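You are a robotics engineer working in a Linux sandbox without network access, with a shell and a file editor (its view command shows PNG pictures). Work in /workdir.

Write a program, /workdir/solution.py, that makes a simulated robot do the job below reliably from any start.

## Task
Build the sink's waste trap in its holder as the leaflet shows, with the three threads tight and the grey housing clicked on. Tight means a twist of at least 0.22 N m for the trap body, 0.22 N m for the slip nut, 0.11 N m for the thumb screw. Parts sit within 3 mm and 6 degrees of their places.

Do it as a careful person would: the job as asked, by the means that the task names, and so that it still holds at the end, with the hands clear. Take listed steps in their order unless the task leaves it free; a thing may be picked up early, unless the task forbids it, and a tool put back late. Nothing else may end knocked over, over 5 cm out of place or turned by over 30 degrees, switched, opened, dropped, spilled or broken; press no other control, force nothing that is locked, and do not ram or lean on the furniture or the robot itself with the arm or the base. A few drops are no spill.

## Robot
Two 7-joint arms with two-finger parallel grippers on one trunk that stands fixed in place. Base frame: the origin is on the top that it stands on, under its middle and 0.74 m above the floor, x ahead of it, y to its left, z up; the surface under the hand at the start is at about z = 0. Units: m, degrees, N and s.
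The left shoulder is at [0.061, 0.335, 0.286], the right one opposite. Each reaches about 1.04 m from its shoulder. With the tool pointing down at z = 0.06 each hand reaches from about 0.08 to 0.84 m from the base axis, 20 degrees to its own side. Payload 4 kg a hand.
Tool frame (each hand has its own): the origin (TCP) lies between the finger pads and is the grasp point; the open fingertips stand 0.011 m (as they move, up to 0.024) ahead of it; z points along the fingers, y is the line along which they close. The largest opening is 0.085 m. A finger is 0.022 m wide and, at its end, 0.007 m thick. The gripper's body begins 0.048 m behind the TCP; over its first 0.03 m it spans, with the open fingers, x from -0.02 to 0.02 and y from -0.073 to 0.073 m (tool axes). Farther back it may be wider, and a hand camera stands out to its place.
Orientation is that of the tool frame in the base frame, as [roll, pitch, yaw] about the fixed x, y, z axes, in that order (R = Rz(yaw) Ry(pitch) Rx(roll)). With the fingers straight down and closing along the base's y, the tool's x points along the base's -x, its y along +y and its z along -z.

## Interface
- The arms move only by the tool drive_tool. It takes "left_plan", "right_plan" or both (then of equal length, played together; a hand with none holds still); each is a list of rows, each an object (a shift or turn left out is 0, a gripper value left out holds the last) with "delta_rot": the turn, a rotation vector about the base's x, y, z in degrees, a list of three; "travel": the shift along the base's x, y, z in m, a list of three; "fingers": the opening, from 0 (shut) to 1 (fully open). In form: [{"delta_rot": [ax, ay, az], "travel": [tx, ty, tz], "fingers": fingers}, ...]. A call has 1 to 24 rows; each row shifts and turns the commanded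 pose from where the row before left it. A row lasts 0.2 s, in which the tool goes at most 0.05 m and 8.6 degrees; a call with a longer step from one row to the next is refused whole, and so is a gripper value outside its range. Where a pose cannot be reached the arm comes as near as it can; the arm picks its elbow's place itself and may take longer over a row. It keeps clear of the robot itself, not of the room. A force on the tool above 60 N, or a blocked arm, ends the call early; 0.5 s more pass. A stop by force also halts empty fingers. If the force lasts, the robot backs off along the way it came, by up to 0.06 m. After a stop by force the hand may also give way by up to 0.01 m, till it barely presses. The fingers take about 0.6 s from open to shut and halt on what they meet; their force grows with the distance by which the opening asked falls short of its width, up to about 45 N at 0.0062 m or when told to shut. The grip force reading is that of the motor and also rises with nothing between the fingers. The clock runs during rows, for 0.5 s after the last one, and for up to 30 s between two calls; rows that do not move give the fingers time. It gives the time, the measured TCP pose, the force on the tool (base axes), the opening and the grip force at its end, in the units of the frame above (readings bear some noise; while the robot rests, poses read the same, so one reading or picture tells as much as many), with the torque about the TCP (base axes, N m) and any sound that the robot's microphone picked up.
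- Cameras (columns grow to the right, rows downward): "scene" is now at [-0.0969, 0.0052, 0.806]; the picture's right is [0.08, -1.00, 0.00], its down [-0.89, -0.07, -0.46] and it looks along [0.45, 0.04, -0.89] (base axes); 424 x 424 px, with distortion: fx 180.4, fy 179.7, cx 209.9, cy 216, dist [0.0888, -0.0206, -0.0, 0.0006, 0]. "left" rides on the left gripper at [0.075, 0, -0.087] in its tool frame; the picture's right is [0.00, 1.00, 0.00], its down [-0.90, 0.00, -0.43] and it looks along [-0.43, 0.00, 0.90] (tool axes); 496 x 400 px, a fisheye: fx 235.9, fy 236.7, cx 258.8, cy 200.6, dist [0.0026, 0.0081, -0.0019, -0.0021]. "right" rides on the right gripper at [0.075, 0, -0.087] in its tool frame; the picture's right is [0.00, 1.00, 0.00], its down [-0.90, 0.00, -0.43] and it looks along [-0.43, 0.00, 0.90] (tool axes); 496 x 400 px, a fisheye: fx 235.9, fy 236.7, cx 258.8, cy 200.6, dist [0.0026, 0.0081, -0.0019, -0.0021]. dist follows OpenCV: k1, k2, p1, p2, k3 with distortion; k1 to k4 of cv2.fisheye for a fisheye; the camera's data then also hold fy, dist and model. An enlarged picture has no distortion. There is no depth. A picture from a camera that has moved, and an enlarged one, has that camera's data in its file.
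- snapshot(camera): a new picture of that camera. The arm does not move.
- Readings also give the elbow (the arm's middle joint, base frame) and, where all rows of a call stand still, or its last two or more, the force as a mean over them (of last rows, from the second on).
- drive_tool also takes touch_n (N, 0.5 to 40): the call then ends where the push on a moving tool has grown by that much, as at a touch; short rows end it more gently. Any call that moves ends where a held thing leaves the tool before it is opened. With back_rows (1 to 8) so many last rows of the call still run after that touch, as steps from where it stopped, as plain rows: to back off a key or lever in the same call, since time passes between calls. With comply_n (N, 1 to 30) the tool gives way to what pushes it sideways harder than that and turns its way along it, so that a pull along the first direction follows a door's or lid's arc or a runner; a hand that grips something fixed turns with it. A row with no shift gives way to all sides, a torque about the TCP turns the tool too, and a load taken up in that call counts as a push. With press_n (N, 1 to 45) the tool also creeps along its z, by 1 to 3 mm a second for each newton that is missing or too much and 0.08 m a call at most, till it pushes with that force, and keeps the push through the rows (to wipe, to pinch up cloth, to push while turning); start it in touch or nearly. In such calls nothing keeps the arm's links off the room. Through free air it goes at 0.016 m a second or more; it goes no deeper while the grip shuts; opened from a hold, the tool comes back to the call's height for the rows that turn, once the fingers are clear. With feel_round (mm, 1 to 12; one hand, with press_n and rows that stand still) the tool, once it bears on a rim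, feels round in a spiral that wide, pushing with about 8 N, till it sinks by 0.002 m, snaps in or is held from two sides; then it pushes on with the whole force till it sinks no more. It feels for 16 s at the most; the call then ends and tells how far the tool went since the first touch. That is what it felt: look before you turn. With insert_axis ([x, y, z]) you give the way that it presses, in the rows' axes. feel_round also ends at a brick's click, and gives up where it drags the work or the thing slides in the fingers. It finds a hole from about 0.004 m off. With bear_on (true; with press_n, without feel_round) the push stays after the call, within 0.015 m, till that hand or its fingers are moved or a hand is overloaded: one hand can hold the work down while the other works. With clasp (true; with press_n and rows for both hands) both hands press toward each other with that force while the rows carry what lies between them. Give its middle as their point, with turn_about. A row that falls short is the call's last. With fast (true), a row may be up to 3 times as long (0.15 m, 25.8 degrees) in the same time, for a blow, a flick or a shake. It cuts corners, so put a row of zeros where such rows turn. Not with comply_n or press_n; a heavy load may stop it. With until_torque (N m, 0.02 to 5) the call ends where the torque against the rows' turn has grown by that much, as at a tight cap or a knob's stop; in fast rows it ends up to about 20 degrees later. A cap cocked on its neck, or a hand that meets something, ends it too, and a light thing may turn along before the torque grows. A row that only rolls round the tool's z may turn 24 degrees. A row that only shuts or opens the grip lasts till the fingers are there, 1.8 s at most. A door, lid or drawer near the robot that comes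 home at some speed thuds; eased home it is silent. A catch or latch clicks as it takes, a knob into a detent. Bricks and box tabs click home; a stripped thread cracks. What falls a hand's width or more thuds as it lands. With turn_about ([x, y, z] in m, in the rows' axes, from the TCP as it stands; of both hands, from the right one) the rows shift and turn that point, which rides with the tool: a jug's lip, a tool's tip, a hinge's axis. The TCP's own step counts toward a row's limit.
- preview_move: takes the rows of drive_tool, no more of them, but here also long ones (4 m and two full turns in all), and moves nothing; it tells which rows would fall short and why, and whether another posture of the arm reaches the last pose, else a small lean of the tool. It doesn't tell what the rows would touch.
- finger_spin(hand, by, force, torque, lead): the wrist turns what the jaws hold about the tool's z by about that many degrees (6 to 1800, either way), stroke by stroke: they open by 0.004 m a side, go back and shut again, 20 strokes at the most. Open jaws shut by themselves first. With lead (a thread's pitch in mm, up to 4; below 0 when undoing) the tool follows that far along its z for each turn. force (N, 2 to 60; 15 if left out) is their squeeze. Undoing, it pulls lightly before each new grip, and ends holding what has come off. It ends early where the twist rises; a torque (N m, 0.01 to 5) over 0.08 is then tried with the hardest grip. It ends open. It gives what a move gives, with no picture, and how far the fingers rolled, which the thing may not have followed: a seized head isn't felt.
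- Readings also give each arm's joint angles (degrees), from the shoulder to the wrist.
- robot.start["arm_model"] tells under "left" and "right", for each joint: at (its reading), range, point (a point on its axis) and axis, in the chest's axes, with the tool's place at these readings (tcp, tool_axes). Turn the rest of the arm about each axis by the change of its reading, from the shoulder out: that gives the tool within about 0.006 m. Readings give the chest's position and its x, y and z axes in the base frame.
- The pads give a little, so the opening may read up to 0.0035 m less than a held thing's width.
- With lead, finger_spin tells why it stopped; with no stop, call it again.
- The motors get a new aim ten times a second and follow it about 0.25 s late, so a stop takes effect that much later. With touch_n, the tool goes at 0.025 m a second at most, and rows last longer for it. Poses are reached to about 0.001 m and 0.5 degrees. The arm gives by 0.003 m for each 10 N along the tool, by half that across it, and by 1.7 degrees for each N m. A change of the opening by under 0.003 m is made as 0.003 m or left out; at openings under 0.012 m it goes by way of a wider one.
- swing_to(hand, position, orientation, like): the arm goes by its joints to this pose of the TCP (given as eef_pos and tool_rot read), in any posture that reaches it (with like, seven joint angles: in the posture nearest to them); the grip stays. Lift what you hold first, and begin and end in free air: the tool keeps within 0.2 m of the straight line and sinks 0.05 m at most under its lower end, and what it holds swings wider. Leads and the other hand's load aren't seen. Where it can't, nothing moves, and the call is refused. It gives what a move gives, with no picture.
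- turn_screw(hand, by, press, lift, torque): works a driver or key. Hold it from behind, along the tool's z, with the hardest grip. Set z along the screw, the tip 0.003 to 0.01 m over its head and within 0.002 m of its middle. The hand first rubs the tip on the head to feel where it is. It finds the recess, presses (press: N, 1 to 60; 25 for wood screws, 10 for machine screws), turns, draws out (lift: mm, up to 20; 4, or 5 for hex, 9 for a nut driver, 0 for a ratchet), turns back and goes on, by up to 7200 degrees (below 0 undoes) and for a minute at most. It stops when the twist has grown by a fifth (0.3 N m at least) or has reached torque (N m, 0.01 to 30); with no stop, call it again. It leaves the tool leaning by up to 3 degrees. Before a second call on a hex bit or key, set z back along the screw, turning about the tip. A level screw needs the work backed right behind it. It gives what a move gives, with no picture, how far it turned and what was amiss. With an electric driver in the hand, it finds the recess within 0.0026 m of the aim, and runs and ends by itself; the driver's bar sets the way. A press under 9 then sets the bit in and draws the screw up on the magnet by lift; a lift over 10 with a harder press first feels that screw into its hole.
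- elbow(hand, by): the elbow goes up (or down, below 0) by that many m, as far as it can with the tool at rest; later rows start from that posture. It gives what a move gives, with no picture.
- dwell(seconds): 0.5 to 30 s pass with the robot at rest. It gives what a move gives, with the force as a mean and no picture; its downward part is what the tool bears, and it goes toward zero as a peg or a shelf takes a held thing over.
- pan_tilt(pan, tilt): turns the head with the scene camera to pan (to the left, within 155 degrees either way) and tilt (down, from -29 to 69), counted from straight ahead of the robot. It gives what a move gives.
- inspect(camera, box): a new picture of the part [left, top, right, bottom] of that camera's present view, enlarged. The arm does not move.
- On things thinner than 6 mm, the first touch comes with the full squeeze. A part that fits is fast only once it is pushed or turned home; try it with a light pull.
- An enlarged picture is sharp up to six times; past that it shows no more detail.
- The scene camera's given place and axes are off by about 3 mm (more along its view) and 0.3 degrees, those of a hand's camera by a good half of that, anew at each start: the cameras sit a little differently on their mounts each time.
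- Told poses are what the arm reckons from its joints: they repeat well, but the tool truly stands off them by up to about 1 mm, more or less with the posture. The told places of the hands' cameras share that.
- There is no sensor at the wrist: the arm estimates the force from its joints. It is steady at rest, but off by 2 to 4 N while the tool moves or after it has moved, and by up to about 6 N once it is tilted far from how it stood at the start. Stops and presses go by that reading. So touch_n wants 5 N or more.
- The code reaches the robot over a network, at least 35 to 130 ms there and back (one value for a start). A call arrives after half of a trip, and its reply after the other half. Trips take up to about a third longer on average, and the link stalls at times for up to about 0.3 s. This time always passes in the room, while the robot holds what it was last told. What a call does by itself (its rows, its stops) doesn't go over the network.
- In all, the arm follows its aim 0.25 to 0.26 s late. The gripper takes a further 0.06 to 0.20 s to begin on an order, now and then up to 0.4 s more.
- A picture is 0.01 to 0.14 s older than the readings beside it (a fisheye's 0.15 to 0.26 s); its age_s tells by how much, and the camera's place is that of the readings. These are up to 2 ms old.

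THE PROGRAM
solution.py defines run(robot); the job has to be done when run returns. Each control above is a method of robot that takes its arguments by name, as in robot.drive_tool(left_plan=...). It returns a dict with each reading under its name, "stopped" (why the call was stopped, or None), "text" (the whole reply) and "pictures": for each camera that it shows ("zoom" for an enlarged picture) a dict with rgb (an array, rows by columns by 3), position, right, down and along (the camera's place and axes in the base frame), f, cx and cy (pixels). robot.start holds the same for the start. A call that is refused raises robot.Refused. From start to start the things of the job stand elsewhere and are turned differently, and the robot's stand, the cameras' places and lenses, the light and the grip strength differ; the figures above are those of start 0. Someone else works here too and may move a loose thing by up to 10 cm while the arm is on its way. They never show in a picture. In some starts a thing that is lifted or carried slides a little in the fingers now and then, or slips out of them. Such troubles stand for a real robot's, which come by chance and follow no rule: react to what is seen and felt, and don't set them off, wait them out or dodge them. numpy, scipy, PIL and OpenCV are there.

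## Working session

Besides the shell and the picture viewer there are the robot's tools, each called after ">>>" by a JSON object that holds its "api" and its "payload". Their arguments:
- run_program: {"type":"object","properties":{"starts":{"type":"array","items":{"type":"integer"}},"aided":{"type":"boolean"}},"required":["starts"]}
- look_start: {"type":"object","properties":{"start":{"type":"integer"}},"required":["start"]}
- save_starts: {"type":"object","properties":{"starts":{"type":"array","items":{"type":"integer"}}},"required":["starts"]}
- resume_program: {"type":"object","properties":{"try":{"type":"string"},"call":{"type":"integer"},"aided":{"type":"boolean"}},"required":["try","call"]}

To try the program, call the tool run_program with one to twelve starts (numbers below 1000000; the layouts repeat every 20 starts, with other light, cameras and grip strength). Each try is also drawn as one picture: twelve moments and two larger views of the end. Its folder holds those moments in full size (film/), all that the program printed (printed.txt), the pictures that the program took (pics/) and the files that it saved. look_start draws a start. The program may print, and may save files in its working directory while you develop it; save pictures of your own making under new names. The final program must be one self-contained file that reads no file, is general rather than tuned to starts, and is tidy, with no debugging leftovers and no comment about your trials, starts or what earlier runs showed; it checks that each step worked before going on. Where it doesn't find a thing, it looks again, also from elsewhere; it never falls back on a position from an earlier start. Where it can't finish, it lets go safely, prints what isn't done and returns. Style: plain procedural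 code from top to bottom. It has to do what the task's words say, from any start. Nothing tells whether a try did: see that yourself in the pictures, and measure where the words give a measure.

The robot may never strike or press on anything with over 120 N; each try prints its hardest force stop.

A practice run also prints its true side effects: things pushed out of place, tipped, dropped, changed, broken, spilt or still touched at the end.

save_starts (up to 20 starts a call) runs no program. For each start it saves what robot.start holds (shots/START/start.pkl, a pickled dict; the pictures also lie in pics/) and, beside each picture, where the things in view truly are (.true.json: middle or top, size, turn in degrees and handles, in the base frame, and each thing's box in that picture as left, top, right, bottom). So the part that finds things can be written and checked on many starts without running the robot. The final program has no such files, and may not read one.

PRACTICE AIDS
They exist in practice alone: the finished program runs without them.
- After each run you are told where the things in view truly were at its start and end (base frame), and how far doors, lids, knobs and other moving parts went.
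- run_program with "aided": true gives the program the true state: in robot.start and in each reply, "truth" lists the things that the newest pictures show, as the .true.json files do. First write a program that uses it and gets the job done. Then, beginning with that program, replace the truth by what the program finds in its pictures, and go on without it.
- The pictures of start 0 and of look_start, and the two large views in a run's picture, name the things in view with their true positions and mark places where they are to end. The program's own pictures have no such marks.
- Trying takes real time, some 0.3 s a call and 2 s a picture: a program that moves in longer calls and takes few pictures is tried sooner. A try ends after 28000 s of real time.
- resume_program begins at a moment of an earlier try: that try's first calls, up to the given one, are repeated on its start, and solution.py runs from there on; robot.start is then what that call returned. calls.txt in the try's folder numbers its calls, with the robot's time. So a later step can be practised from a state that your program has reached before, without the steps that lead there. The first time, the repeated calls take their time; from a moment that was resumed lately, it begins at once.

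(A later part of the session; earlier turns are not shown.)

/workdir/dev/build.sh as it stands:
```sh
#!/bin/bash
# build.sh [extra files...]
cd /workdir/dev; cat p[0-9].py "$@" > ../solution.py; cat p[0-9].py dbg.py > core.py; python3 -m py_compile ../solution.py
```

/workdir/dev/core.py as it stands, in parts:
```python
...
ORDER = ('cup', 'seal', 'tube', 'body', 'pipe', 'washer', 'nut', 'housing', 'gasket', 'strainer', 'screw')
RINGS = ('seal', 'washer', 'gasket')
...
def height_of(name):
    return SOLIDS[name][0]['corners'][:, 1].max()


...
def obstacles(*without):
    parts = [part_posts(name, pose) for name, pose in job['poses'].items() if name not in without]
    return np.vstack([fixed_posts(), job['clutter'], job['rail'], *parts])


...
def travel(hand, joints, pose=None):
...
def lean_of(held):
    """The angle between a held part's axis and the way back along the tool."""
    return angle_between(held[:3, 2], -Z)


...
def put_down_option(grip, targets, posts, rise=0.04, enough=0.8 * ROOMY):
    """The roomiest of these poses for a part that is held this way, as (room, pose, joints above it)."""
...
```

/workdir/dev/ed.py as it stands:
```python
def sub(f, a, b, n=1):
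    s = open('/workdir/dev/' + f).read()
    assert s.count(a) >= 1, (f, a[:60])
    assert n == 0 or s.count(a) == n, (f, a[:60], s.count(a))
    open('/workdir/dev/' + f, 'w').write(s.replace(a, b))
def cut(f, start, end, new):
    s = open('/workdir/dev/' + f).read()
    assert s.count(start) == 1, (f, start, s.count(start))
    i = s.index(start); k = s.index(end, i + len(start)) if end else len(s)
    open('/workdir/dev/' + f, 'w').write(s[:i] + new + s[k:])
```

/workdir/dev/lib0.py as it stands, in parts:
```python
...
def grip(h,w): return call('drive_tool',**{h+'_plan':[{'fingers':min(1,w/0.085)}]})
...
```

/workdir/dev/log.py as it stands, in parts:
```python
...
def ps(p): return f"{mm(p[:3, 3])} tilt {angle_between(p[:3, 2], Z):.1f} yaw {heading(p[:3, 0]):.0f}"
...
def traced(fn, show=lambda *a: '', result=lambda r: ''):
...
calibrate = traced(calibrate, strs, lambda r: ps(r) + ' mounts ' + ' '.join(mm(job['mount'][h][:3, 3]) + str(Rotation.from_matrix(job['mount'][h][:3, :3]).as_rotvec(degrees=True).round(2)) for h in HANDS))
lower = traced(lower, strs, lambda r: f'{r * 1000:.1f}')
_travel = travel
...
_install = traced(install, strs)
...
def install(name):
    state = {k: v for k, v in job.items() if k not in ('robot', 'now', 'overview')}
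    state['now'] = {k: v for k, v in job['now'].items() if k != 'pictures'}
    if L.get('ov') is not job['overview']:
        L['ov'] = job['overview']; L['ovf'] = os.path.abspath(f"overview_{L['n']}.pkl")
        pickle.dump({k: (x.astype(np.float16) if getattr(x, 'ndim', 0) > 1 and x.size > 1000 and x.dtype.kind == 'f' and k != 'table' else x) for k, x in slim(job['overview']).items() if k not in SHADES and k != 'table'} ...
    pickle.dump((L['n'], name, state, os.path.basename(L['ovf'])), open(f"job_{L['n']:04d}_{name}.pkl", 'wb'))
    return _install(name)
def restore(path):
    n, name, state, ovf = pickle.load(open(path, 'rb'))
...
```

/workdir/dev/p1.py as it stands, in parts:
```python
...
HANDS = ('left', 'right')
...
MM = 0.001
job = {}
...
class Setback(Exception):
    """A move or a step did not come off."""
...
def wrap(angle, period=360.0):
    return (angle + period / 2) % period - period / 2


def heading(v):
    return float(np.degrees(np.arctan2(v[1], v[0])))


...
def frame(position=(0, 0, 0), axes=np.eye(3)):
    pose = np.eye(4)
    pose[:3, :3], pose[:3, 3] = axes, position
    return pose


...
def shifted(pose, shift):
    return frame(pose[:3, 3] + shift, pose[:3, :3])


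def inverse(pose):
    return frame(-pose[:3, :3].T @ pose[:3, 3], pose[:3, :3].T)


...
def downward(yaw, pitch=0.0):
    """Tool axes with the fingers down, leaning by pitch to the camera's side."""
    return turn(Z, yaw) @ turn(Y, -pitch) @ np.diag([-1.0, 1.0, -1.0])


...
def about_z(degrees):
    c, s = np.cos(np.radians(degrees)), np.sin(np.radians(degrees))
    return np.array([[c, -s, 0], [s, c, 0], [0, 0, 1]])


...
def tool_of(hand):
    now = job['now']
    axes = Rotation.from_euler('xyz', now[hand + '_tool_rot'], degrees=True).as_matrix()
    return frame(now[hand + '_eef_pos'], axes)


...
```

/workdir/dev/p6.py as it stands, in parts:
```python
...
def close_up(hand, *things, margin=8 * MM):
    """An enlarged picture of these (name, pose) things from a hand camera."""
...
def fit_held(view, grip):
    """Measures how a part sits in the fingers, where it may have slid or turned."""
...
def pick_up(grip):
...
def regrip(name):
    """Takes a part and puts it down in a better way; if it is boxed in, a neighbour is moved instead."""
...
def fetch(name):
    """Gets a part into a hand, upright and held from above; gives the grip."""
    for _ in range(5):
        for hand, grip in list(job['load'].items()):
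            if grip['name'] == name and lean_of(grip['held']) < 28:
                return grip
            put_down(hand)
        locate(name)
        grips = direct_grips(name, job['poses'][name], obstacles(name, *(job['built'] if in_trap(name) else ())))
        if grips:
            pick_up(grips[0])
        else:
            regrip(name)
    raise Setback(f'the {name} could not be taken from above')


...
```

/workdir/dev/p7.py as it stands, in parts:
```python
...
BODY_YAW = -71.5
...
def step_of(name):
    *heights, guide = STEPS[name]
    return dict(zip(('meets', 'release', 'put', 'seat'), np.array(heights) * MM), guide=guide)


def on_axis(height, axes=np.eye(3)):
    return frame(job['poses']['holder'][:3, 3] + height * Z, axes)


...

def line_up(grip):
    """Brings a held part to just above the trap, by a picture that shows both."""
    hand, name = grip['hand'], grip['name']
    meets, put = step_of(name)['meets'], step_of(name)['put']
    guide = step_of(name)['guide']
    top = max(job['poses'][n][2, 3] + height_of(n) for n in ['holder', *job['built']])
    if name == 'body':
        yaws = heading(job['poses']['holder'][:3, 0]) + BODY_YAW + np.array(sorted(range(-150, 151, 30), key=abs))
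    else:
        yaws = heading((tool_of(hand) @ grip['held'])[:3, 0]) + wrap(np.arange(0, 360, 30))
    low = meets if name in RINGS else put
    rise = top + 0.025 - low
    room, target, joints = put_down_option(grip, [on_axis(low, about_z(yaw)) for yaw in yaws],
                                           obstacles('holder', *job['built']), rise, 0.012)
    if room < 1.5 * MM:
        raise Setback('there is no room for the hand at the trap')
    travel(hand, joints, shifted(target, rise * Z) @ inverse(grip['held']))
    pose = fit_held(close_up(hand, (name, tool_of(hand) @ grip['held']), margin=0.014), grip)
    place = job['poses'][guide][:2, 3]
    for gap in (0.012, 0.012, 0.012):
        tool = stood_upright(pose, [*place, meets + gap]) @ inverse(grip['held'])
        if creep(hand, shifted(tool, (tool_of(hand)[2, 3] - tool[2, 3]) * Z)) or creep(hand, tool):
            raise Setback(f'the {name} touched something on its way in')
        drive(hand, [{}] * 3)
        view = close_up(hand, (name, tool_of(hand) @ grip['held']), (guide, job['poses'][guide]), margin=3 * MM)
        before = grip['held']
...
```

View /tmp/m.png

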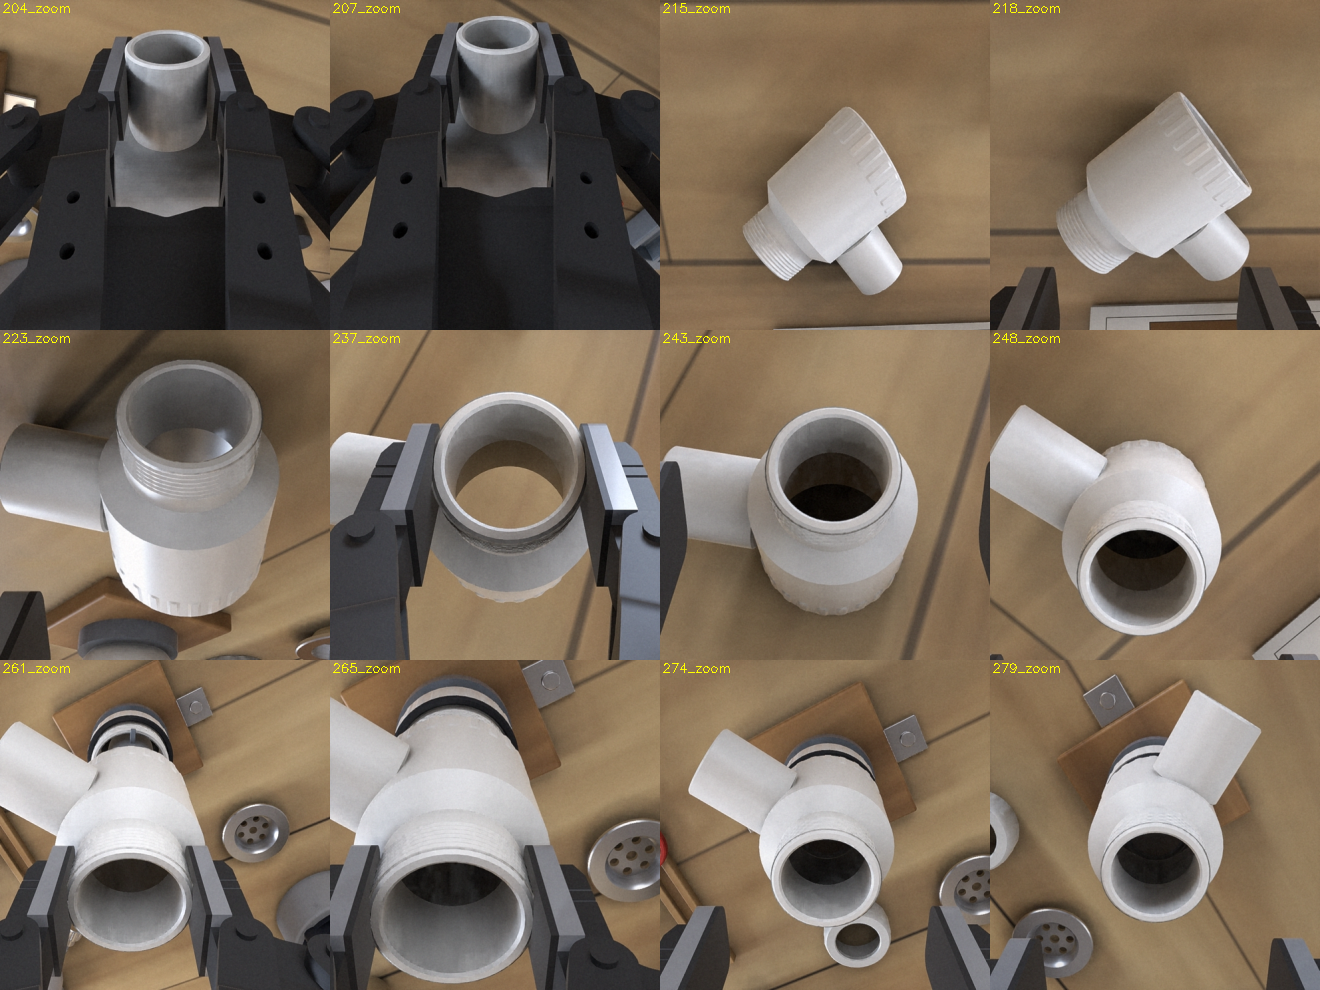

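```bash
cd /workdir/dev; cp p6.py bak/p6_c13.py; python3 - <<'E'
from ed import *
cut('p7.py', 'def line_up(grip):', "    pose = fit_held(close_up(hand, (name, tool_of(hand) @ grip['held']), margin=0.014), grip)", '''def plan_set_in(grip):
    """Where a part that is held this way is brought over the trap, as (room, its pose there, joints)."""
    name, step = grip['name'], step_of(grip['name'])
    if name == 'body':
        yaws = [heading(job['poses']['holder'][:3, 0]) + BODY_YAW]
    else:
        yaws = heading((tool_of(grip['hand']) @ grip['held'])[:3, 0]) + wrap(np.arange(0, 360, 30))
    low = step['meets' if name in RINGS else 'put']
    rise = max(job['poses'][n][2, 3] + height_of(n) for n in ['holder', *job['built']]) + 0.025 - low
    room, target, joints = put_down_option(grip, [on_axis(low, about_z(yaw)) for yaw in yaws],
                                           obstacles('holder', *job['built']), rise, 0.012)
    return room, shifted(target, rise * Z) if room > 0 else None, joints


def suits_trap(grip, room):
    """Whether a grip is from above and, for the body, leaves this room with the outlet turned as it must be."""
    return lean_of(grip['held']) < 28 and (grip['name'] != 'body' or plan_set_in(grip)[0] > room)


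def line_up(grip):
    """Brings a held part to just above the trap, by a picture that shows both."""
    hand, name = grip['hand'], grip['name']
    meets, guide = step_of(name)['meets'], step_of(name)['guide']
    room, target, joints = plan_set_in(grip)
    if room < 1.5 * MM:
        raise Setback('there is no room for the hand at the trap')
    travel(hand, joints, target @ inverse(grip['held']))
''')
sub('p6.py', '''            if grip['name'] == name and lean_of(grip['held']) < 28:
''', '''            if grip['name'] == name and suits_trap(grip, 2 * MM):
''')
sub('p6.py', '''        if grips:
            pick_up(grips[0])
        else:
            regrip(name)
''', '''        grip = next((grip for room in (0.012, 5 * MM) for grip in grips if suits_trap(grip, room)), None)
        if grip:
            pick_up(grip)
        else:
            regrip(name)
''')
E
cat > y1.py <<'E'
from lib import *
import lib
seen=set()
for r in sorted(glob.glob('/workdir/runs/0[56-7][159]_start*')):
    fs=glob.glob(r+'/job_*_body.pkl')
    if not fs: continue
    try: restore(sorted(fs)[0])
    except Exception as e: continue
    key=tuple(job['poses']['holder'][:2,3].round(2))
    if key in seen: continue
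    seen.add(key)
    out=[]
    job['poses'].pop('body',None)
    for hand in HANDS:
        s=''
        for yaw in range(0,360,15):
            held=inverse(frame([0,0,0.075],downward(yaw)))
            room=plan_set_in({'name':'body','hand':hand,'held':held,'width':0.038})[0]
            s+='#' if room>0.012 else '+' if room>0.005 else '-' if room>0.002 else '.'
        out.append(s)
    print(key,out)
E
PYTHONPATH=/workdir/dev OMP_NUM_THREADS=1 python3 y1.py
```

```text
Traceback (most recent call last):
  File "/workdir/dev/y1.py", line 1, in <module>
    from lib import *
  File "/workdir/dev/lib.py", line 4, in <module>
    exec(compile(src, 'prog', 'exec'))
    ~~~~^^^^^^^^^^^^^^^^^^^^^^^^^^^^^^
  File "prog", line 11, in <module>
    fs = sorted(glob.glob(rundir(k) + '/job_*.pkl')); f = [f for f in fs if int(os.path.basename(f)[4:8]) <= n] or fs[:1]
    ^^^^^^
ModuleNotFoundError: No module named 'cv2'
```

```bash
cd /workdir/dev; OMP_NUM_THREADS=1 python3 y1.py
```

```text
(np.float64(0.35), np.float64(-0.05)) ['########################', '########################']
(np.float64(0.35), np.float64(0.15)) ['########################', '########################']
(np.float64(0.3), np.float64(-0.1)) ['########################', '########################']
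(np.float64(0.25), np.float64(0.1)) ['########################', '########################']
(np.float64(0.35), np.float64(-0.15)) ['########################', '########################']
(np.float64(0.35), np.float64(0.1)) ['########################', '########################']
```

```bash
cd /workdir/dev; python3 - <<'E'
from ed import *
sub('log.py', "    return _install(name)\n", "    if ORDER[ORDER.index(name) - 1] in open('/workdir/dev/until.txt').read().split() and job['built']: raise RuntimeError('until')\n    return _install(name)\n")
sub('log.py', "lower = traced(", "plan_set_in = traced(plan_set_in, strs, lambda r: f'room {r[0] * 1000:.1f} ' + (ps(r[1]) if r[1] is not None else ''))\nlower = traced(")
E
echo body > until.txt; ./build.sh log.py
```

```text
(no output)
```

>>> {"api": "run_program", "payload": {"starts": [305], "aided": true}}

```text
start 305: the program ran to its end; ended at 631 s after 271 calls; force stops 0; side effects: none; picture: runs/073_start305/film.png
truly, at the start (base frame, m): trap cup middle [0.19, -0.104, 0.031], turned -75.0 degrees; cup seal middle [0.181, 0.244, 0.011], turned -93.0 degrees; dip tube middle [0.045, 0.107, 0.03], turned -121.0 degrees; inlet pipe middle [0.051, 0.453, 0.048], turned 153.0 degrees; pipe washer middle [0.266, 0.239, 0.012], turned -93.0 degrees; waste gasket middle [0.351, 0.235, 0.011], turned -93.0 degrees; waste strainer middle [0.124, 0.037, 0.006], turned -92.0 degrees; trap body middle [0.333, -0.029, 0.025], turned 112.0 degrees; slip nut middle [0.132, 0.133, 0.012], turned 113.0 degrees; waste housing middle [0.21, 0.319, 0.023], turned 89.0 degrees; thumb screw middle [0.091, 0.248, 0.01], turned 132.0 degrees; trap leaflet middle [0.511, 0.108, 0.133], turned -88.0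 degrees; seal rest middle [0.266, 0.239, 0.005], turned -93.0 degrees; screw block middle [0.188, 0.415, 0.011], turned -90.0 degrees; soap grate middle [0.278, -0.205, 0.007], turned -86.0 degrees; short flask middle [0.338, -0.285, 0.04], turned -90.0 degrees
truly, at the end (base frame, m): trap cup middle [0.248, 0.1, 0.043], turned -32.0 degrees; cup seal middle [0.249, 0.1, 0.059], turned -99.0 degrees; dip tube middle [0.249, 0.1, 0.067], turned -125.0 degrees; inlet pipe middle [0.051, 0.453, 0.048], turned 153.0 degrees; pipe washer middle [0.27, 0.241, 0.012], turned -93.0 degrees; waste gasket middle [0.355, 0.236, 0.011], turned -93.0 degrees; waste strainer middle [0.124, 0.037, 0.006], turned -92.0 degrees; trap body middle [0.257, 0.086, 0.102], turned -58.0 degrees; slip nut middle [0.132, 0.133, 0.012], turned 113.0 degrees; waste housing middle [0.21, 0.319, 0.023], turned 89.0 degrees; thumb screw middle [0.091, 0.248, 0.01], turned 132.0 degrees; seal rest middle [0.27, 0.241, 0.005], turned -93.0 degrees; trap leaflet middle [0.511, 0.108, 0.133], turned -88.0 degrees; long pump tube middle [0.308, -0.814, 0.07], turned -90.0 degrees; short pump tube middle [0.308, -0.866, 0.085], turned -90.0 degrees; tall flask middle [0.338, -0.685, 0.055], turned -90.0 degrees
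e "solution.py", line 2682, in run
    else: _run(robot)
          ~~~~^^^^^^^
  File "solution.py", line 2521, in run
    if not persist(install, name):
           ~~~~~~~^^^^^^^^^^^^^^^
  File "solution.py", line 2472, in persist
    step(*arguments)
    ~~~~^^^^^^^^^^^^
  File "solution.py", line 2654, in install
    if ORDER[ORDER.index(name) - 1] in open('/workdir/dev/until.txt').read().split() and job['built']: raise RuntimeError('until')
                                                                                                       ^^^^^^^^^^^^^^^^^^^^^^^^^^^
RuntimeError: until
```

```bash
cd /workdir/dev; grep -v " \. " ../runs/073_start305/log.txt | awk '/install body/{f=1} f' | cut -c1-200 | head -70; grep "calibrate" ../runs/073_start305/log.txt | cut -c1-150
```

```text
 160   312.4 > install body
 160   312.4   > regrip body
 160   312.4     > pick_up body right lean 90 w 31.0 room 23.0
 163   319.5       > look_at right body
 164   319.5         fit1 body q=0.56 [300.2 -60.3 28.3] tilt 90.1 yaw 112 | TRUE [333.0 -29.0 25.0] tilt 90 yaw 112.0 z [-12.0 62.0] err [5.2 -15.9 3.3]
 164   319.5       < look_at [300.2 -60.3 28.3] tilt 90.1 yaw 112 
 172   333.1     > put_down right
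 175   339.3       held body q=0.80 [299.9 -10.3 84.7] tilt 103.3 yaw 17 moved [2.3 0.6 11.6] | TRUE [327.0 -47.0 72.0] tilt 90 yaw 17.0 z [39.0 104.0] err [-16.1 -1.7 3.3]
 178   343.7       held body q=0.80 [306.1 -36.6 68.7] tilt 90.4 yaw 36 moved [0.0 -0.4 0.2] | TRUE [345.0 -64.0 65.0] tilt 77 yaw 36.0 z [24.0 106.0] err [-14.9 -5.9 3.4]
 184   353.4       > let_go right
 186   357.1       > study body 
 192   370.3         fit2 body q=0.55 [311.2 -39.7 28.9] tilt 90.6 yaw 42 | TRUE [352.0 -61.0 25.0] tilt 90 yaw 40.0 z [-12.0 62.0] err [-13.7 -9.5 3.5]
 192   370.3         fit2 body q=0.57 [311.7 -39.3 27.7] tilt 89.5 yaw 40 | TRUE [352.0 -61.0 25.0] tilt 90 yaw 40.0 z [-12.0 62.0] err [-13.6 -9.4 3.1]
 192   370.3         fit2 body q=0.59 [311.7 -39.3 27.7] tilt 89.5 yaw 40 | TRUE [352.0 -61.0 25.0] tilt 90 yaw 40.0 z [-12.0 62.0] err [-13.6 -9.4 3.0]
 192   370.3   > regrip body
 192   370.3     > pick_up body right lean 55 w 40.3 room 15.0
 195   390.2       > look_at right body
 196   390.2         fit1 body q=0.59 [311.4 -39.1 27.7] tilt 89.5 yaw 40 | TRUE [352.0 -61.0 25.0] tilt 90 yaw 40.0 z [-12.0 62.0] err [-14.0 -9.3 3.0]
 196   390.2       < look_at [311.4 -39.1 27.7] tilt 89.5 yaw 40 
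 206   407.0     > put_down right
 210   418.6       held body q=0.48 [171.8 -90.8 40.0] tilt 1.5 yaw -148 moved [2.0 -0.2 0.1] | TRUE [166.0 -106.0 82.0] tilt 1 yaw -106.0 z [40.0 124.0] err [5.1 16.0 -1.0]
 216   429.4       > let_go right
 218   433.1       > look_at right body
 219   433.1         fit1 body q=0.64 [169.9 -89.4 0.0] tilt 0.0 yaw -165 | TRUE [165.0 -106.0 41.0] tilt 0 yaw -106.0 z [0.0 82.0] err [4.9 16.6 0.0]
 219   433.1       < look_at [169.9 -89.4 0.0] tilt 0.0 yaw -165 
 219   433.1   > plan_set_in body left lean 0 w 40.3 room 25.0
 219   433.1   < plan_set_in room 25.0 [247.9 100.4 122.6] tilt 0.0 yaw -71 
 219   433.1   > pick_up body left lean 0 w 40.3 room 25.0
 228   453.6     > look_at left body
 229   453.6       fit1 body q=0.54 [168.8 -89.1 -0.0] tilt 0.0 yaw -140 | TRUE [165.0 -106.0 41.0] tilt 0 yaw -106.0 z [0.0 82.0] err [3.8 16.9 0.0]
 229   453.6     < look_at [168.8 -89.1 -0.0] tilt 0.0 yaw -140 
 234   462.5   > plan_set_in body left lean 0 w 40.3 room 25.0
 234   462.5   < plan_set_in room 25.0 [247.9 100.4 122.6] tilt 0.0 yaw -71 
 234   462.5   > set_in body left lean 0 w 40.3 room 25.0
 234   462.5     > line_up body left lean 0 w 40.3 room 25.0
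 234   462.5       > plan_set_in body left lean 0 w 40.3 room 25.0
 234   462.5       < plan_set_in room 25.0 [247.9 100.4 122.6] tilt 0.0 yaw -71 
 238   467.6       held body q=0.51 [248.1 100.5 121.6] tilt 0.5 yaw -75 moved [0.7 -0.1 -0.8] | TRUE [262.0 90.0 163.0] tilt 0 yaw -38.0 z [122.0 204.0] err [-13.7 10.7 -0.4]
 242   472.7       held body q=0.52 [248.0 101.1 86.6] tilt 0.2 yaw -74 moved [0.1 0.2 -0.1] | TRUE [261.0 91.0 128.0] tilt 1 yaw -38.0 z [87.0 170.0] err [-13.1 10.1 -0.4]
 247   481.2     > lower body left lean 1 w 40.3 room 25.0 
 248   483.3     < lower 66.2 
 248   483.3     > let_go left 
 250   486.4     > look_in_trap left body
 251   486.4       fit1 body q=0.71 [248.2 100.2 66.9] tilt 0.0 yaw -38 | TRUE [261.0 90.0 108.0] tilt 0 yaw -38.0 z [67.0 149.0] err [-12.8 10.2 -0.1]
 251   486.4     < look_in_trap [248.2 100.2 66.9] tilt 0.0 yaw -38 
 251   486.4   > tighten body
 251   486.4     > grip_in_trap body 
 254   495.4       > look_in_trap left body
 255   495.4         fit1 body q=0.66 [249.1 99.9 67.3] tilt 0.0 yaw -38 | TRUE [261.0 90.0 108.0] tilt 0 yaw -38.0 z [67.0 149.0] err [-11.9 9.9 0.3]
 255   495.4       < look_in_trap [249.1 99.9 67.3] tilt 0.0 yaw -38 
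 270   630.9     > look_in_trap left body
 271   630.9       fit1 body q=0.63 [247.8 100.9 61.2] tilt 0.0 yaw -59 | TRUE [257.0 86.0 102.0] tilt 0 yaw -58.0 z [61.0 143.0] err [-9.2 14.9 0.2]
 271   630.9     < look_in_trap [247.8 100.9 61.2] tilt 0.0 yaw -59 
 271   630.9 Traceback (most recent call last):
  File "solution.py", line 2682, in run
    else: _run(robot)
          ~~~~^^^^^^^
  File "solution.py", line 2521, in run
    if not persist(install, name):
           ~~~~~~~^^^^^^^^^^^^^^^
  File "solution.py", line 2472, in persist
    step(*arguments)
    ~~~~^^^^^^^^^^^^
  File "solution.py", line 2654, in install
    if ORDER[ORDER.index(name) - 1] in open('/workdir/dev/until.txt').read().split() and job['built']: raise RuntimeError('until')
                                                                                                       ^^^^^^^^^^^^^^^^^^^^^^^^^^^
RuntimeError: until

 271   630.9 end; real 307 cpu 90
  18    56.7   > calibrate left
  37    96.9   < calibrate [248.3 100.4 0.0] tilt 0.0 yaw 0 mounts [-0.0 0.8 0.3][ 0.07 -0.12 -0.09] [0.0 0.0 0.0][0. 0. 0.] 
  37    96.9   > calibrate right
  59   145.6   < calibrate [247.4 100.4 0.0] tilt 0.0 yaw 0 mounts [-0.0 0.8 0.3][ 0.07 -0.12 -0.09] [0.1 0.7 2.0][-0.18  0.09  0.03] 
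```

```bash
cd /workdir/dev; cat p2.py p3.py
```

```text
# ---------------------------------------------------------------- pictures

def view_of(picture, camera):
    """A picture with its camera's pose, corrected by what is known of the mount."""
    told = frame(picture['position'], np.array([picture[k] for k in ('right', 'down', 'along')], float).T)
    told[:3, :3] = Rotation.from_matrix(told[:3, :3]).as_matrix()
    return {'told': told, 'pose': told @ job['mount'][camera], 'camera': camera,
            'f': np.array([picture['f'], picture.get('fy', picture['f'])], float),
            'middle': np.array([picture['cx'], picture['cy']], float),
            'model': picture.get('model'), 'dist': picture.get('dist'),
            'rgb': np.asarray(picture['rgb'], np.float32), 'boxes': ()}


def project(view, points):
    local = (points - view['pose'][:3, 3]) @ view['pose'][:3, :3]
    flat, depth, k = local[..., :2], local[..., 2:], view['dist']
    if view['model'] == 'fisheye':
        spread = np.linalg.norm(flat, axis=-1, keepdims=True) + 1e-12
        a = np.arctan2(spread, depth)
        flat = flat / spread * a * (1 + k[0] * a ** 2 + k[1] * a ** 4 + k[2] * a ** 6 + k[3] * a ** 8)
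    else:
        flat = flat / np.maximum(depth, 1e-3)
        if k is not None:
            r2 = np.minimum((flat ** 2).sum(-1, keepdims=True), 3.0)
            flat = flat * (1 + k[0] * r2 + k[1] * r2 ** 2)
    return view['middle'] + view['f'] * flat


def in_picture(view, pixels, margin=2):
    height, width = view['rgb'].shape[:2]
    return ((pixels >= margin) & (pixels < (width - 1 - margin, height - 1 - margin))).all(-1)


def sample(image, pixels):
    flat = pixels.reshape(-1, 2).astype(np.float32)
    padded = np.resize(flat, (len(flat) // 1000 + 1, 1000, 2))
    values = cv2.remap(image, padded, None, cv2.INTER_LINEAR, borderMode=cv2.BORDER_REPLICATE)
    return values.reshape(-1, *image.shape[2:])[:len(flat)].reshape(*pixels.shape[:-1], *image.shape[2:])


def pixels_per_mm(view, point):
    return view['f'][0] * MM / max(0.02, (point - view['pose'][:3, 3]) @ view['pose'][:3, 2])


def snapshot(camera):
    return view_of(act('snapshot', camera=camera)['pictures'][camera], camera)


def enlarge(camera, points, wide=None):
    """An enlarged picture that holds these points."""
    if wide is None:
        wide = job['lens'][camera]
        wide = dict(wide, pose=tool_of(camera) @ wide['on_tool'] @ job['mount'][camera])
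    pixels = project(wide, np.asarray(points))
    size = np.array(wide['rgb'].shape[1::-1])
    half = min(max(np.ptp(pixels, axis=0).max() / 2, size[0] / 12), size.min() / 2 - 1)
    middle = np.clip((pixels.min(0) + pixels.max(0)) / 2, half, size - 1 - half)
    box = [int(round(v)) for v in (*(middle - half), *(middle + half))]
    return view_of(act('inspect', camera=camera, box=box)['pictures']['zoom'], camera)


def around(point, radius):
    return np.asarray(point) + radius * np.vstack([np.eye(3), -np.eye(3)])


# ---------------------------------------------------------------- edges of the parts

def solid(profile, faint=(), pose=np.eye(4)):
    """A solid of revolution from its (radius, height) corners, counter-clockwise, in mm."""
    corners = np.array(profile, float)
    cells = np.zeros((int(corners[:, 1].max() * 5) + 4, int(corners[:, 0].max() * 5) + 4), np.uint8)
    cv2.fillPoly(cells, [np.round(corners * 5).astype(np.int32)], 1, offset=(0, 1))
    cells = cv2.erode(cells, cv2.getStructuringElement(cv2.MORPH_CROSS, (5, 5)))
    rims = [c * MM for i, c in enumerate(corners) if i not in faint and c[0] > 0]
    return {'corners': corners * MM, 'cells': cells.astype(bool), 'rims': rims, 'pose': pose}


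def within_solid(body, points):
    column = (np.hypot(points[..., 0], points[..., 1]) * 5000 + 0.5).astype(int)
    row = (points[..., 2] * 5000 + 1.5).astype(int)
    rows, columns = body['cells'].shape
    return body['cells'][np.clip(row, 0, rows - 1), np.minimum(column, columns - 1)]


def ring_points(radius, height, count):
    a = np.arange(count) * 2 * np.pi / count
    return (np.c_[radius * np.cos(a), radius * np.sin(a), np.full(count, height)],
            np.c_[-np.sin(a), np.cos(a), np.zeros(count)])


def line_points(a, b, spacing):
    count = int(norm(b - a) / spacing) + 1
    share = (np.arange(count)[:, None] + 0.5) / count
    return a + share * (b - a), np.tile(unit(b - a), (count, 1))


def solid_edges(body, eye, spacing):
    """Points and directions along a solid's rims and along its outline as seen from eye."""
    rims, heights = body['rims'], body['corners'][:, 1]
    if heights.max() < 7 * MM and abs(unit(eye)[2]) < 0.35:
        # A ring that is seen edge-on shows the rims of its faces.
        rims = body['corners'][[heights.argmin(), heights.argmax()]]
    edges = [ring_points(r, z, int(2 * np.pi * r / spacing) + 6) for r, z in rims]
    for (r0, z0), (r1, z1) in zip(body['corners'], np.roll(body['corners'], -1, 0)):
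        if z1 - z0 < 2 * MM or min(r0, r1) == 0:
            continue
        cosine = (r0 + (r0 - r1) / (z1 - z0) * (z0 - eye[2])) / (norm(eye[:2]) + 1e-9)
        if abs(cosine) < 0.95:
            for side in (-1, 1):
                out = about_z(heading(eye) + side * np.degrees(np.arccos(cosine)))[:, 0]
                edges.append(line_points(r0 * out + z0 * Z, r1 * out + z1 * Z, spacing / 1.5))
    return edges


def finger_boxes(hand):
    """The fingers as boxes (pose, half sizes) that hide things from the cameras."""
    tool, half = tool_of(hand), width_of(hand) / 2
    tip = tip_reach(2 * half)
    boxes = [((0, s * (half + 0.007), tip - 0.022), (0.0112, 0.0072, 0.02)) for s in (-1, 1)]
    boxes += [((0, s * (half + 0.014), tip - 0.06), (0.014, 0.015, 0.018)) for s in (-1, 1)]
    boxes += [((0, 0, -0.07), (0.022, 0.05, 0.022))]
    return [(tool @ frame(middle), np.array(size)) for middle, size in boxes]


def within_things(points, things):
    inside = np.zeros(points.shape[:-1], bool)
    for name, pose in things:
        for body in SOLIDS[name]:
            inside |= within_solid(body, apply(inverse(pose @ body['pose']), points))
    return inside


def unhidden(points, eye, things, boxes):
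    """Which points can be seen from eye past these (name, pose) things and boxes."""
    steps = np.r_[0.6:6:0.6, 6:110:1.5] * MM
    seen = ~within_things(points[:, None] + unit(eye - points)[:, None] * steps[:, None], things).any(1)
    for pose, size in boxes:
        start, end = apply(inverse(pose), points), apply(inverse(pose), eye)
        way = end - start + 1e-9
        near, far = (-size - start) / way, (size - start) / way
        enter, leave = np.minimum(near, far).max(1), np.maximum(near, far).min(1)
        seen &= ~((enter < leave) & (leave > 0) & (enter < 1))
    return seen


def visible_edges(view, name, pose, others=(), spacing=1.5 * MM):
    """The part's edges that the view shows, as points and directions in the part's frame."""
    eye = view['pose'][:3, 3]
    points, ways = [], []
    for body in SOLIDS[name]:
        for p, w in solid_edges(body, apply(inverse(pose @ body['pose']), eye), spacing):
            points.append(apply(body['pose'], p))
            ways.append(w @ body['pose'][:3, :3].T)
    for a, b in STRAIGHT_EDGES.get(name, ()):
        p, w = line_points(a, b, spacing)
        points.append(p)
        ways.append(w)
    points, ways = np.vstack(points), np.vstack(ways)
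    world = apply(pose, points)
    seen = in_picture(view, project(view, world))
    seen[seen] = unhidden(world[seen], eye, [(name, pose), *others], view['boxes'])
    return points[seen], ways[seen]


def edge_normals(view, pose, points, ways):
    pixels = project(view, apply(pose, points))
    along = unit(project(view, apply(pose, points + 0.1 * MM * ways)) - pixels)
    return pixels, np.c_[-along[:, 1], along[:, 0]]


def gradients(view, blur):
    """Products of the picture's colour gradients, in units of their usual size."""
    blur = round(max(blur, 0.8) * 3) / 3
    if blur not in view:
        image = cv2.GaussianBlur(np.sqrt(view['rgb'] + 8), (0, 0), blur)
        gx, gy = cv2.Scharr(image, cv2.CV_32F, 1, 0), cv2.Scharr(image, cv2.CV_32F, 0, 1)
        products = np.dstack([(gx * gx).sum(2), (gx * gy).sum(2), (gy * gy).sum(2)])
        usual = np.percentile(products[::3, ::3, 0] + products[::3, ::3, 2], 40)
        view[blur] = products / np.float32(usual + (0.35 / blur) ** 2)
    return view[blur]


def edge_strength(products, pixels, normals):
    """How much more the picture changes across the given edges than along them."""
    xx, xy, yy = np.moveaxis(sample(products, pixels), -1, 0)
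    nx, ny = normals[..., 0], normals[..., 1]
    across = np.maximum(xx * nx * nx + 2 * xy * nx * ny + yy * ny * ny, 0)
    return np.maximum(np.sqrt(across) - 1.5 * np.sqrt(np.maximum(xx + yy - across, 0)), 0)


def edge_match(view, name, pose, shifts, blur, others=(), spacing=3 * MM):
    """How well the part's edges match the picture at each of these shifts, from 0 to 1."""
    points, ways = visible_edges(view, name, pose, others, spacing)
    if len(points) < 12:
        return np.zeros(len(shifts))
    normals = edge_normals(view, pose, points, ways)[1]
    products = gradients(view, blur * pixels_per_mm(view, pose[:3, 3]))
    pixels = project(view, apply(pose, points) + shifts[:, None])
    strength = edge_strength(products, pixels, normals) * in_picture(view, pixels)
    return (strength / (strength + 5)).mean(1)


def best_shift(views, name, pose, shifts, others):
    scores = sum(edge_match(view, name, pose, shifts, 0.8, others) for view in views)
    return float(scores.max()), shifted(pose, shifts[scores.argmax()])


def lattice(across, along, reach, step):
    """Shifts along two directions, up to reach."""
    a, b = np.meshgrid(*[np.arange(-int(reach / step), int(reach / step) + 1) * step] * 2)
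    inside = np.hypot(a, b) <= reach * 1.05
    return a[inside][:, None] * across + b[inside][:, None] * along


def edge_peaks(view, pixels, normals, span, scale):
    """Along each normal, the offsets in pixels at which the picture has an edge, with weights."""
    offsets = np.arange(-span, span + 0.1, 0.5)
    along = np.c_[normals[:, 1], -normals[:, 0]]
    products = gradients(view, 0.12 * scale)
    lines = pixels[:, None] + offsets[:, None] * normals[:, None]
    strength = np.mean([edge_strength(products, lines + s * scale * along[:, None], normals[:, None])
                        for s in (-0.4, 0, 0.4)], 0) * in_picture(view, lines)
    before, here, after = strength[:, :-2], strength[:, 1:-1], strength[:, 2:]
    peak = (here > before) & (here >= after) & (here > 1.2)
    exact = offsets[1:-1] + 0.25 * (after - before) / np.maximum(2 * here - before - after, 1e-6)
    weights = peak * here ** 2 / (here ** 2 + 25)
    best = np.argsort(-weights, axis=1)[:, :8]
    return np.take_along_axis(exact * peak, best, 1), np.take_along_axis(weights, best, 1)


def nudged(pose, change, pivot):
    """A pose shifted by change[:3] and turned by change[3:] about pivot."""
    axes = turn(change[3:])
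    return frame(pivot + axes @ (pose[:3, 3] - pivot) + change[:3], axes @ pose[:3, :3])


def solve_edges(rates, offsets, weights, widths):
    """The change of the unknowns that lays the edges on the peaks, from wide to narrow."""
    change, stiffness = np.zeros(rates.shape[1]), 0.5 * np.eye(rates.shape[1])
    for width in np.repeat(widths.T, 6, 0):
        miss = offsets - (rates @ change)[:, None]
        share = weights * np.exp(-0.5 * (miss / width[..., None]) ** 2)
        total = share.sum(1) + 1e-9
        trust = total / (total + 0.1) / width ** 2
        aim = (share * offsets).sum(1) / total
        change = np.linalg.solve(rates.T @ (rates * trust[:, None]) + stiffness, rates.T @ (trust * aim))
    return change, total / (total + 0.1)


def edge_terms(view, pose, edges, freedoms, pivot, width):
    """For each edge point: how the freedoms move it, the picture's edges near it, and how far to heed them."""
    scale = pixels_per_mm(view, pivot)
    pixels, normals = edge_normals(view, pose, *edges)
    rates = np.array([((project(view, apply(nudged(pose, 0.1 * f, pivot), edges[0])) - pixels) * normals).sum(1) * 10
                      for f in freedoms]).T
    offsets, weights = edge_peaks(view, pixels, normals, max(3.0, (2.5 * width + 0.5) * scale), scale)
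    widths = np.maximum(np.geomspace(width, max(width / 2.5, 0.18), 4) * scale, 0.6)
    return rates, offsets, weights, np.tile(widths, (len(pixels), 1))


def refine(views, name, pose, freedoms, others=(), slack=1.0):
    """Fits the pose to the edges along the given freedoms; gives the share that matched and the pose."""
    quality = 0.0
    for width in (slack, slack / 2.5, 0.25):
        edges = [visible_edges(view, name, pose, others) for view in views]
        if min(len(points) for points, _ in edges) < 20:
            return 0.0, pose
        pivot = apply(pose, edges[0][0].mean(0) * Z)
        terms = [edge_terms(view, pose, seen, freedoms, pivot, width) for view, seen in zip(views, edges)]
        change, matched = solve_edges(*map(np.vstack, zip(*terms)))
        pose, quality = nudged(pose, change @ np.array(freedoms), pivot), float(matched.mean())
    return quality, pose


def slides(*directions):
    return [np.r_[d * MM, 0, 0, 0] for d in directions]


def tilts(*axes):
    return [np.r_[0, 0, 0, a * 2.0] for a in axes]


# ---------------------------------------------------------------- the parts

def polygon_edges(corners):
    corners = np.array(corners, float) * MM
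    return list(zip(corners, np.roll(corners, -1, 0)))


OUTLET = frame([0, 0, 0.0375], turn(Y, 90))
SOLIDS = {
    'holder': [solid([(22, 12), (30, 12), (30, 23), (22, 23)], faint=(0, 1, 3)),
               solid([(22, 10), (60, 10), (60, 11), (22, 11)], faint=(0, 1, 2, 3))],
    'block': [solid([(3.5, 20.5), (25, 20.5), (25, 21.5), (3.5, 22)], faint=(0, 1, 2))],
    'cup': [solid([(0, 0), (18, 0), (18, 11.5), (23.5, 11.5), (27, 17), (28.3, 24), (28.4, 45.1), (24.5, 45.3),
                   (24.8, 60.5), (23.7, 62), (22.1, 62), (21.4, 61.1), (21.4, 16.7), (0, 16.7)],
                  faint=(1, 2, 3, 4, 5, 12))],
    'seal': [solid([(25.8, 0), (27.7, 0), (28.55, 1.1), (28.5, 2.8), (27.7, 3.9), (25.8, 3.9), (24.9, 2.8),
                    (25, 0.8)], faint=(0, 1, 4, 5))],
    'tube': [solid([(12.9, 0), (15.9, 0), (15.95, 59.2), (15.2, 60), (13.7, 60), (12.9, 59.2)])],
    'body': [solid([(25.4, 0), (28.2, 0.6), (28.4, 55), (20, 62), (20.2, 81.9), (16.4, 82), (16.4, 58), (25, 52)],
                   faint=(6, 7)),
             solid([(12.5, 27), (15.5, 27), (15.5, 61), (12.5, 61)], faint=(0, 1), pose=OUTLET)],
    'pipe': [solid([(12.9, 0), (16.05, 0.8), (16.05, 78), (16.05, 95), (15.2, 96), (13.7, 96), (12.9, 95.2)])],
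    'washer': [solid([(16.45, 0.7), (20.05, 1), (19.95, 5.2), (19.2, 6.1), (17.2, 6.1), (16.3, 5.2)],
                     faint=(3, 4))],
    'nut': [solid([(20.6, 0.3), (25.1, 1.2), (24.9, 21.7), (23.15, 24.2), (17.2, 24.2), (16.35, 23.2),
                   (16.4, 20.3), (20.4, 20.3)], faint=(7,))],
    'housing': [solid([(16.6, 0), (19.75, 0.3), (19.8, 20.4), (28.9, 34.5), (28.9, 42.4), (23, 42.5), (22.9, 45),
                       (22.1, 46), (20.6, 46), (19.8, 45.1), (19.8, 34), (12.7, 21)], faint=(2, 10, 11)),
                solid([(3.3, 22), (6.95, 22), (6.95, 35.5), (6.2, 36.5), (4.1, 36.5), (3.3, 35.5)],
                      faint=(0, 1))],
    'gasket': [solid([(23.45, 0.6), (29.05, 0.9), (28.95, 3.7), (28.2, 4.6), (24.15, 4.6), (23.3, 3.7)],
                     faint=(3, 4))],
    'strainer': [solid([(3.5, 0), (16.2, 0), (19.1, 3), (19.1, 9), (29.35, 9), (29.4, 11.3), (28.65, 12.1),
                        (19.2, 12.1), (15, 3), (3.5, 3)], faint=(0, 3))],
    'screw': [solid([(0, 0), (2, 0), (3, 1.3), (2.9, 16), (6.5, 16.5), (6.4, 26), (10, 27.8), (10.1, 40.1),
                     (9.15, 41), (0, 41)])],
}
STRAIGHT_EDGES = {
    'holder': polygon_edges([about_z(30 + 60 * k) @ [21.4, 0, 23] for k in range(6)]),
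    'block': polygon_edges([(-18, -18, 22), (18, -18, 22), (18, 18, 22), (-18, 18, 22)]),
    'block from aside': polygon_edges([about_z(90 * k) @ [17.72, 17.72, 22] for k in range(4)])
    + [MM * np.array([(x, y, 1), (x, y, 21)]) for x in (-17.85, 17.85) for y in (-17.85, 17.85)],
}
SOLIDS['block from aside'] = SOLIDS['block']
# Edges that tell the ends of a lying tube apart: its two upper lugs, or the rim of the pipe's grey band.
LUG = ((16, 22), (20.7, 37), (24, 37), (24, 40.3), (16, 40.3))
END_MARKS = {
    'tube': [edge for yaw in (135, -135) for side in (-1.5, 1.5)
             for edge in polygon_edges([about_z(yaw) @ [r, side, z] for r, z in LUG])],
    'pipe': polygon_edges([about_z(yaw) @ [16.05, 0, 78] for yaw in range(130, 231, 10)])[:-1],
}
FOOTPRINTS = {
    'holder': MM * np.array([(0, 0, 30, 23), (0, 0, 43, 12), (0, 56, 15, 8), (0, -56, 15, 8)]
                            + [(x, y, 17, 12) for x in (-29, 29) for y in (-29, 29)]),
    'block': MM * np.array([(x, y, 11, 22) for x in (-9, 9) for y in (-9, 9)]),
}

ORDER = ('cup', 'seal', 'tube', 'body', 'pipe', 'washer', 'nut', 'housing', 'gasket', 'strainer', 'screw')
RINGS = ('seal', 'washer', 'gasket')

RAIL = 0.009
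SLANTS = {'tube': (87,), 'housing': (75,), 'screw': (90, 75), 'strainer': ()}
YAWS = {'holder': range(-20, 40, 10), 'block': range(-30, 60, 15), 'body': range(0, 360, 20)}

# Tones against the table's (brightness, redness, yellowness), and how far they may stray.
SHADES = {'white': ((0.35, -0.14, -0.22), (0.3, 0.07, 0.1)), 'grey': ((-0.3, -0.18, -0.3), (0.3, 0.08, 0.12)),
          'steel': ((0.2, -0.16, -0.28), (0.5, 0.08, 0.12)), 'black': ((-1.0, -0.06, -0.18), (0.35, 0.1, 0.15)),
          'red': ((-0.45, 0.65, -0.12), (0.35, 0.22, 0.15)), 'blue': ((-0.35, -0.5, -0.76), (0.35, 0.16, 0.22)),
          'brown': ((-0.25, 0.12, 0.03), (0.3, 0.05, 0.08))}
COLOURS = {'holder': 'grey', 'block': 'brown', 'cup': 'white', 'seal': 'black', 'tube': 'grey', 'body': 'white',
           'pipe': 'white', 'washer': 'red', 'nut': 'white', 'housing': 'grey', 'gasket': 'blue',
           'strainer': 'steel', 'screw': 'steel'}
LEAST_SHARE = {'seal': 0.07, 'washer': 0.07, 'gasket': 0.07, 'body': 0.35, 'screw': 0.12, 'pipe': 0.08, 'cup': 0.1}
USUAL_MATCH = {'holder': 0.48, 'block': 0.38, 'cup': 0.5, 'seal': 0.6, 'tube': 0.4, 'body': 0.55, 'pipe': 0.46,
               'washer': 0.5, 'nut': 0.6, 'housing': 0.42, 'gasket': 0.6, 'strainer': 0.6, 'screw': 0.3}

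# Where the fingers take a part, in mm: its diameter there, the height of the fingertips in a grip
# from above, the height of a leaning grip, and the shoulder that such a grip must clear.
GRIPS = {'cup': (56.5, 20, 34, 0), 'tube': (32, 43.5, 53, 42.5), 'body': (40.3, 63.5, 72, 62.5),
         'pipe': (32, 58, 70, 0), 'nut': (50, 4, 13, 0), 'housing': (57.8, 24, 39, 0),
         'strainer': (58.8, 2.5, 10.5, 0), 'screw': (20.2, 26, 35, 0)}


def radius_of(name):
    return SOLIDS[name][0]['corners'][:, 0].max()


def height_of(name):
    return SOLIDS[name][0]['corners'][:, 1].max()


def middle_of(name, pose):
    return apply(pose, height_of(name) / 2 * Z)


def rim_points(name, pose):
    rims = [apply(body['pose'], ring_points(r, z, 24)[0]) for body in SOLIDS[name] for r, z in body['corners']]
    return apply(pose, np.vstack(rims))


def outer_sides(body):
    """The rising sides of a solid's profile, as (radius, bottom, top)."""
    ends = zip(body['corners'], np.roll(body['corners'], -1, 0))
    return [(max(r0, r1), z0, z1) for (r0, z0), (r1, z1) in ends if z1 - z0 > 0.9 * MM]


def solid_balls(body, pose):
    balls = []
    for radius, bottom, top in outer_sides(body):
        size = min(radius, 5 * MM)
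        inset = min(size, (top - bottom) / 2)
        for z in np.linspace(bottom + inset, top - inset, int((top - bottom) / 0.013) + 1):
            rim = ring_points(radius - size, z, int(radius / (2.2 * MM)) + 1)[0]
            balls.append(np.c_[apply(pose @ body['pose'], rim), np.full(len(rim), size)])
    return np.vstack(balls)


def part_balls(name, pose):
    """A part as balls (x, y, z, radius) under its skin."""
    return np.vstack([solid_balls(body, pose) for body in SOLIDS[name]])


def part_posts(name, pose):
    """A part as upright cylinders (x, y, radius, bottom, top)."""
    if name in FOOTPRINTS:
        return np.array([(*apply(pose, [x, y, 0])[:2], radius, 0, top) for x, y, radius, top in FOOTPRINTS[name]])
    posts = []
    for body in SOLIDS[name]:
        place = pose @ body['pose']
        if abs(place[2, 2]) > 0.98:
            for radius, bottom, top in outer_sides(body):
                ends = apply(place, [bottom * Z, top * Z])
                posts.append((*ends.mean(0)[:2], radius, *np.sort(ends[:, 2])))
        else:
            posts += [(x, y, radius, z - radius, z + radius) for x, y, z, radius in solid_balls(body, pose)]
    return np.array(posts)
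```

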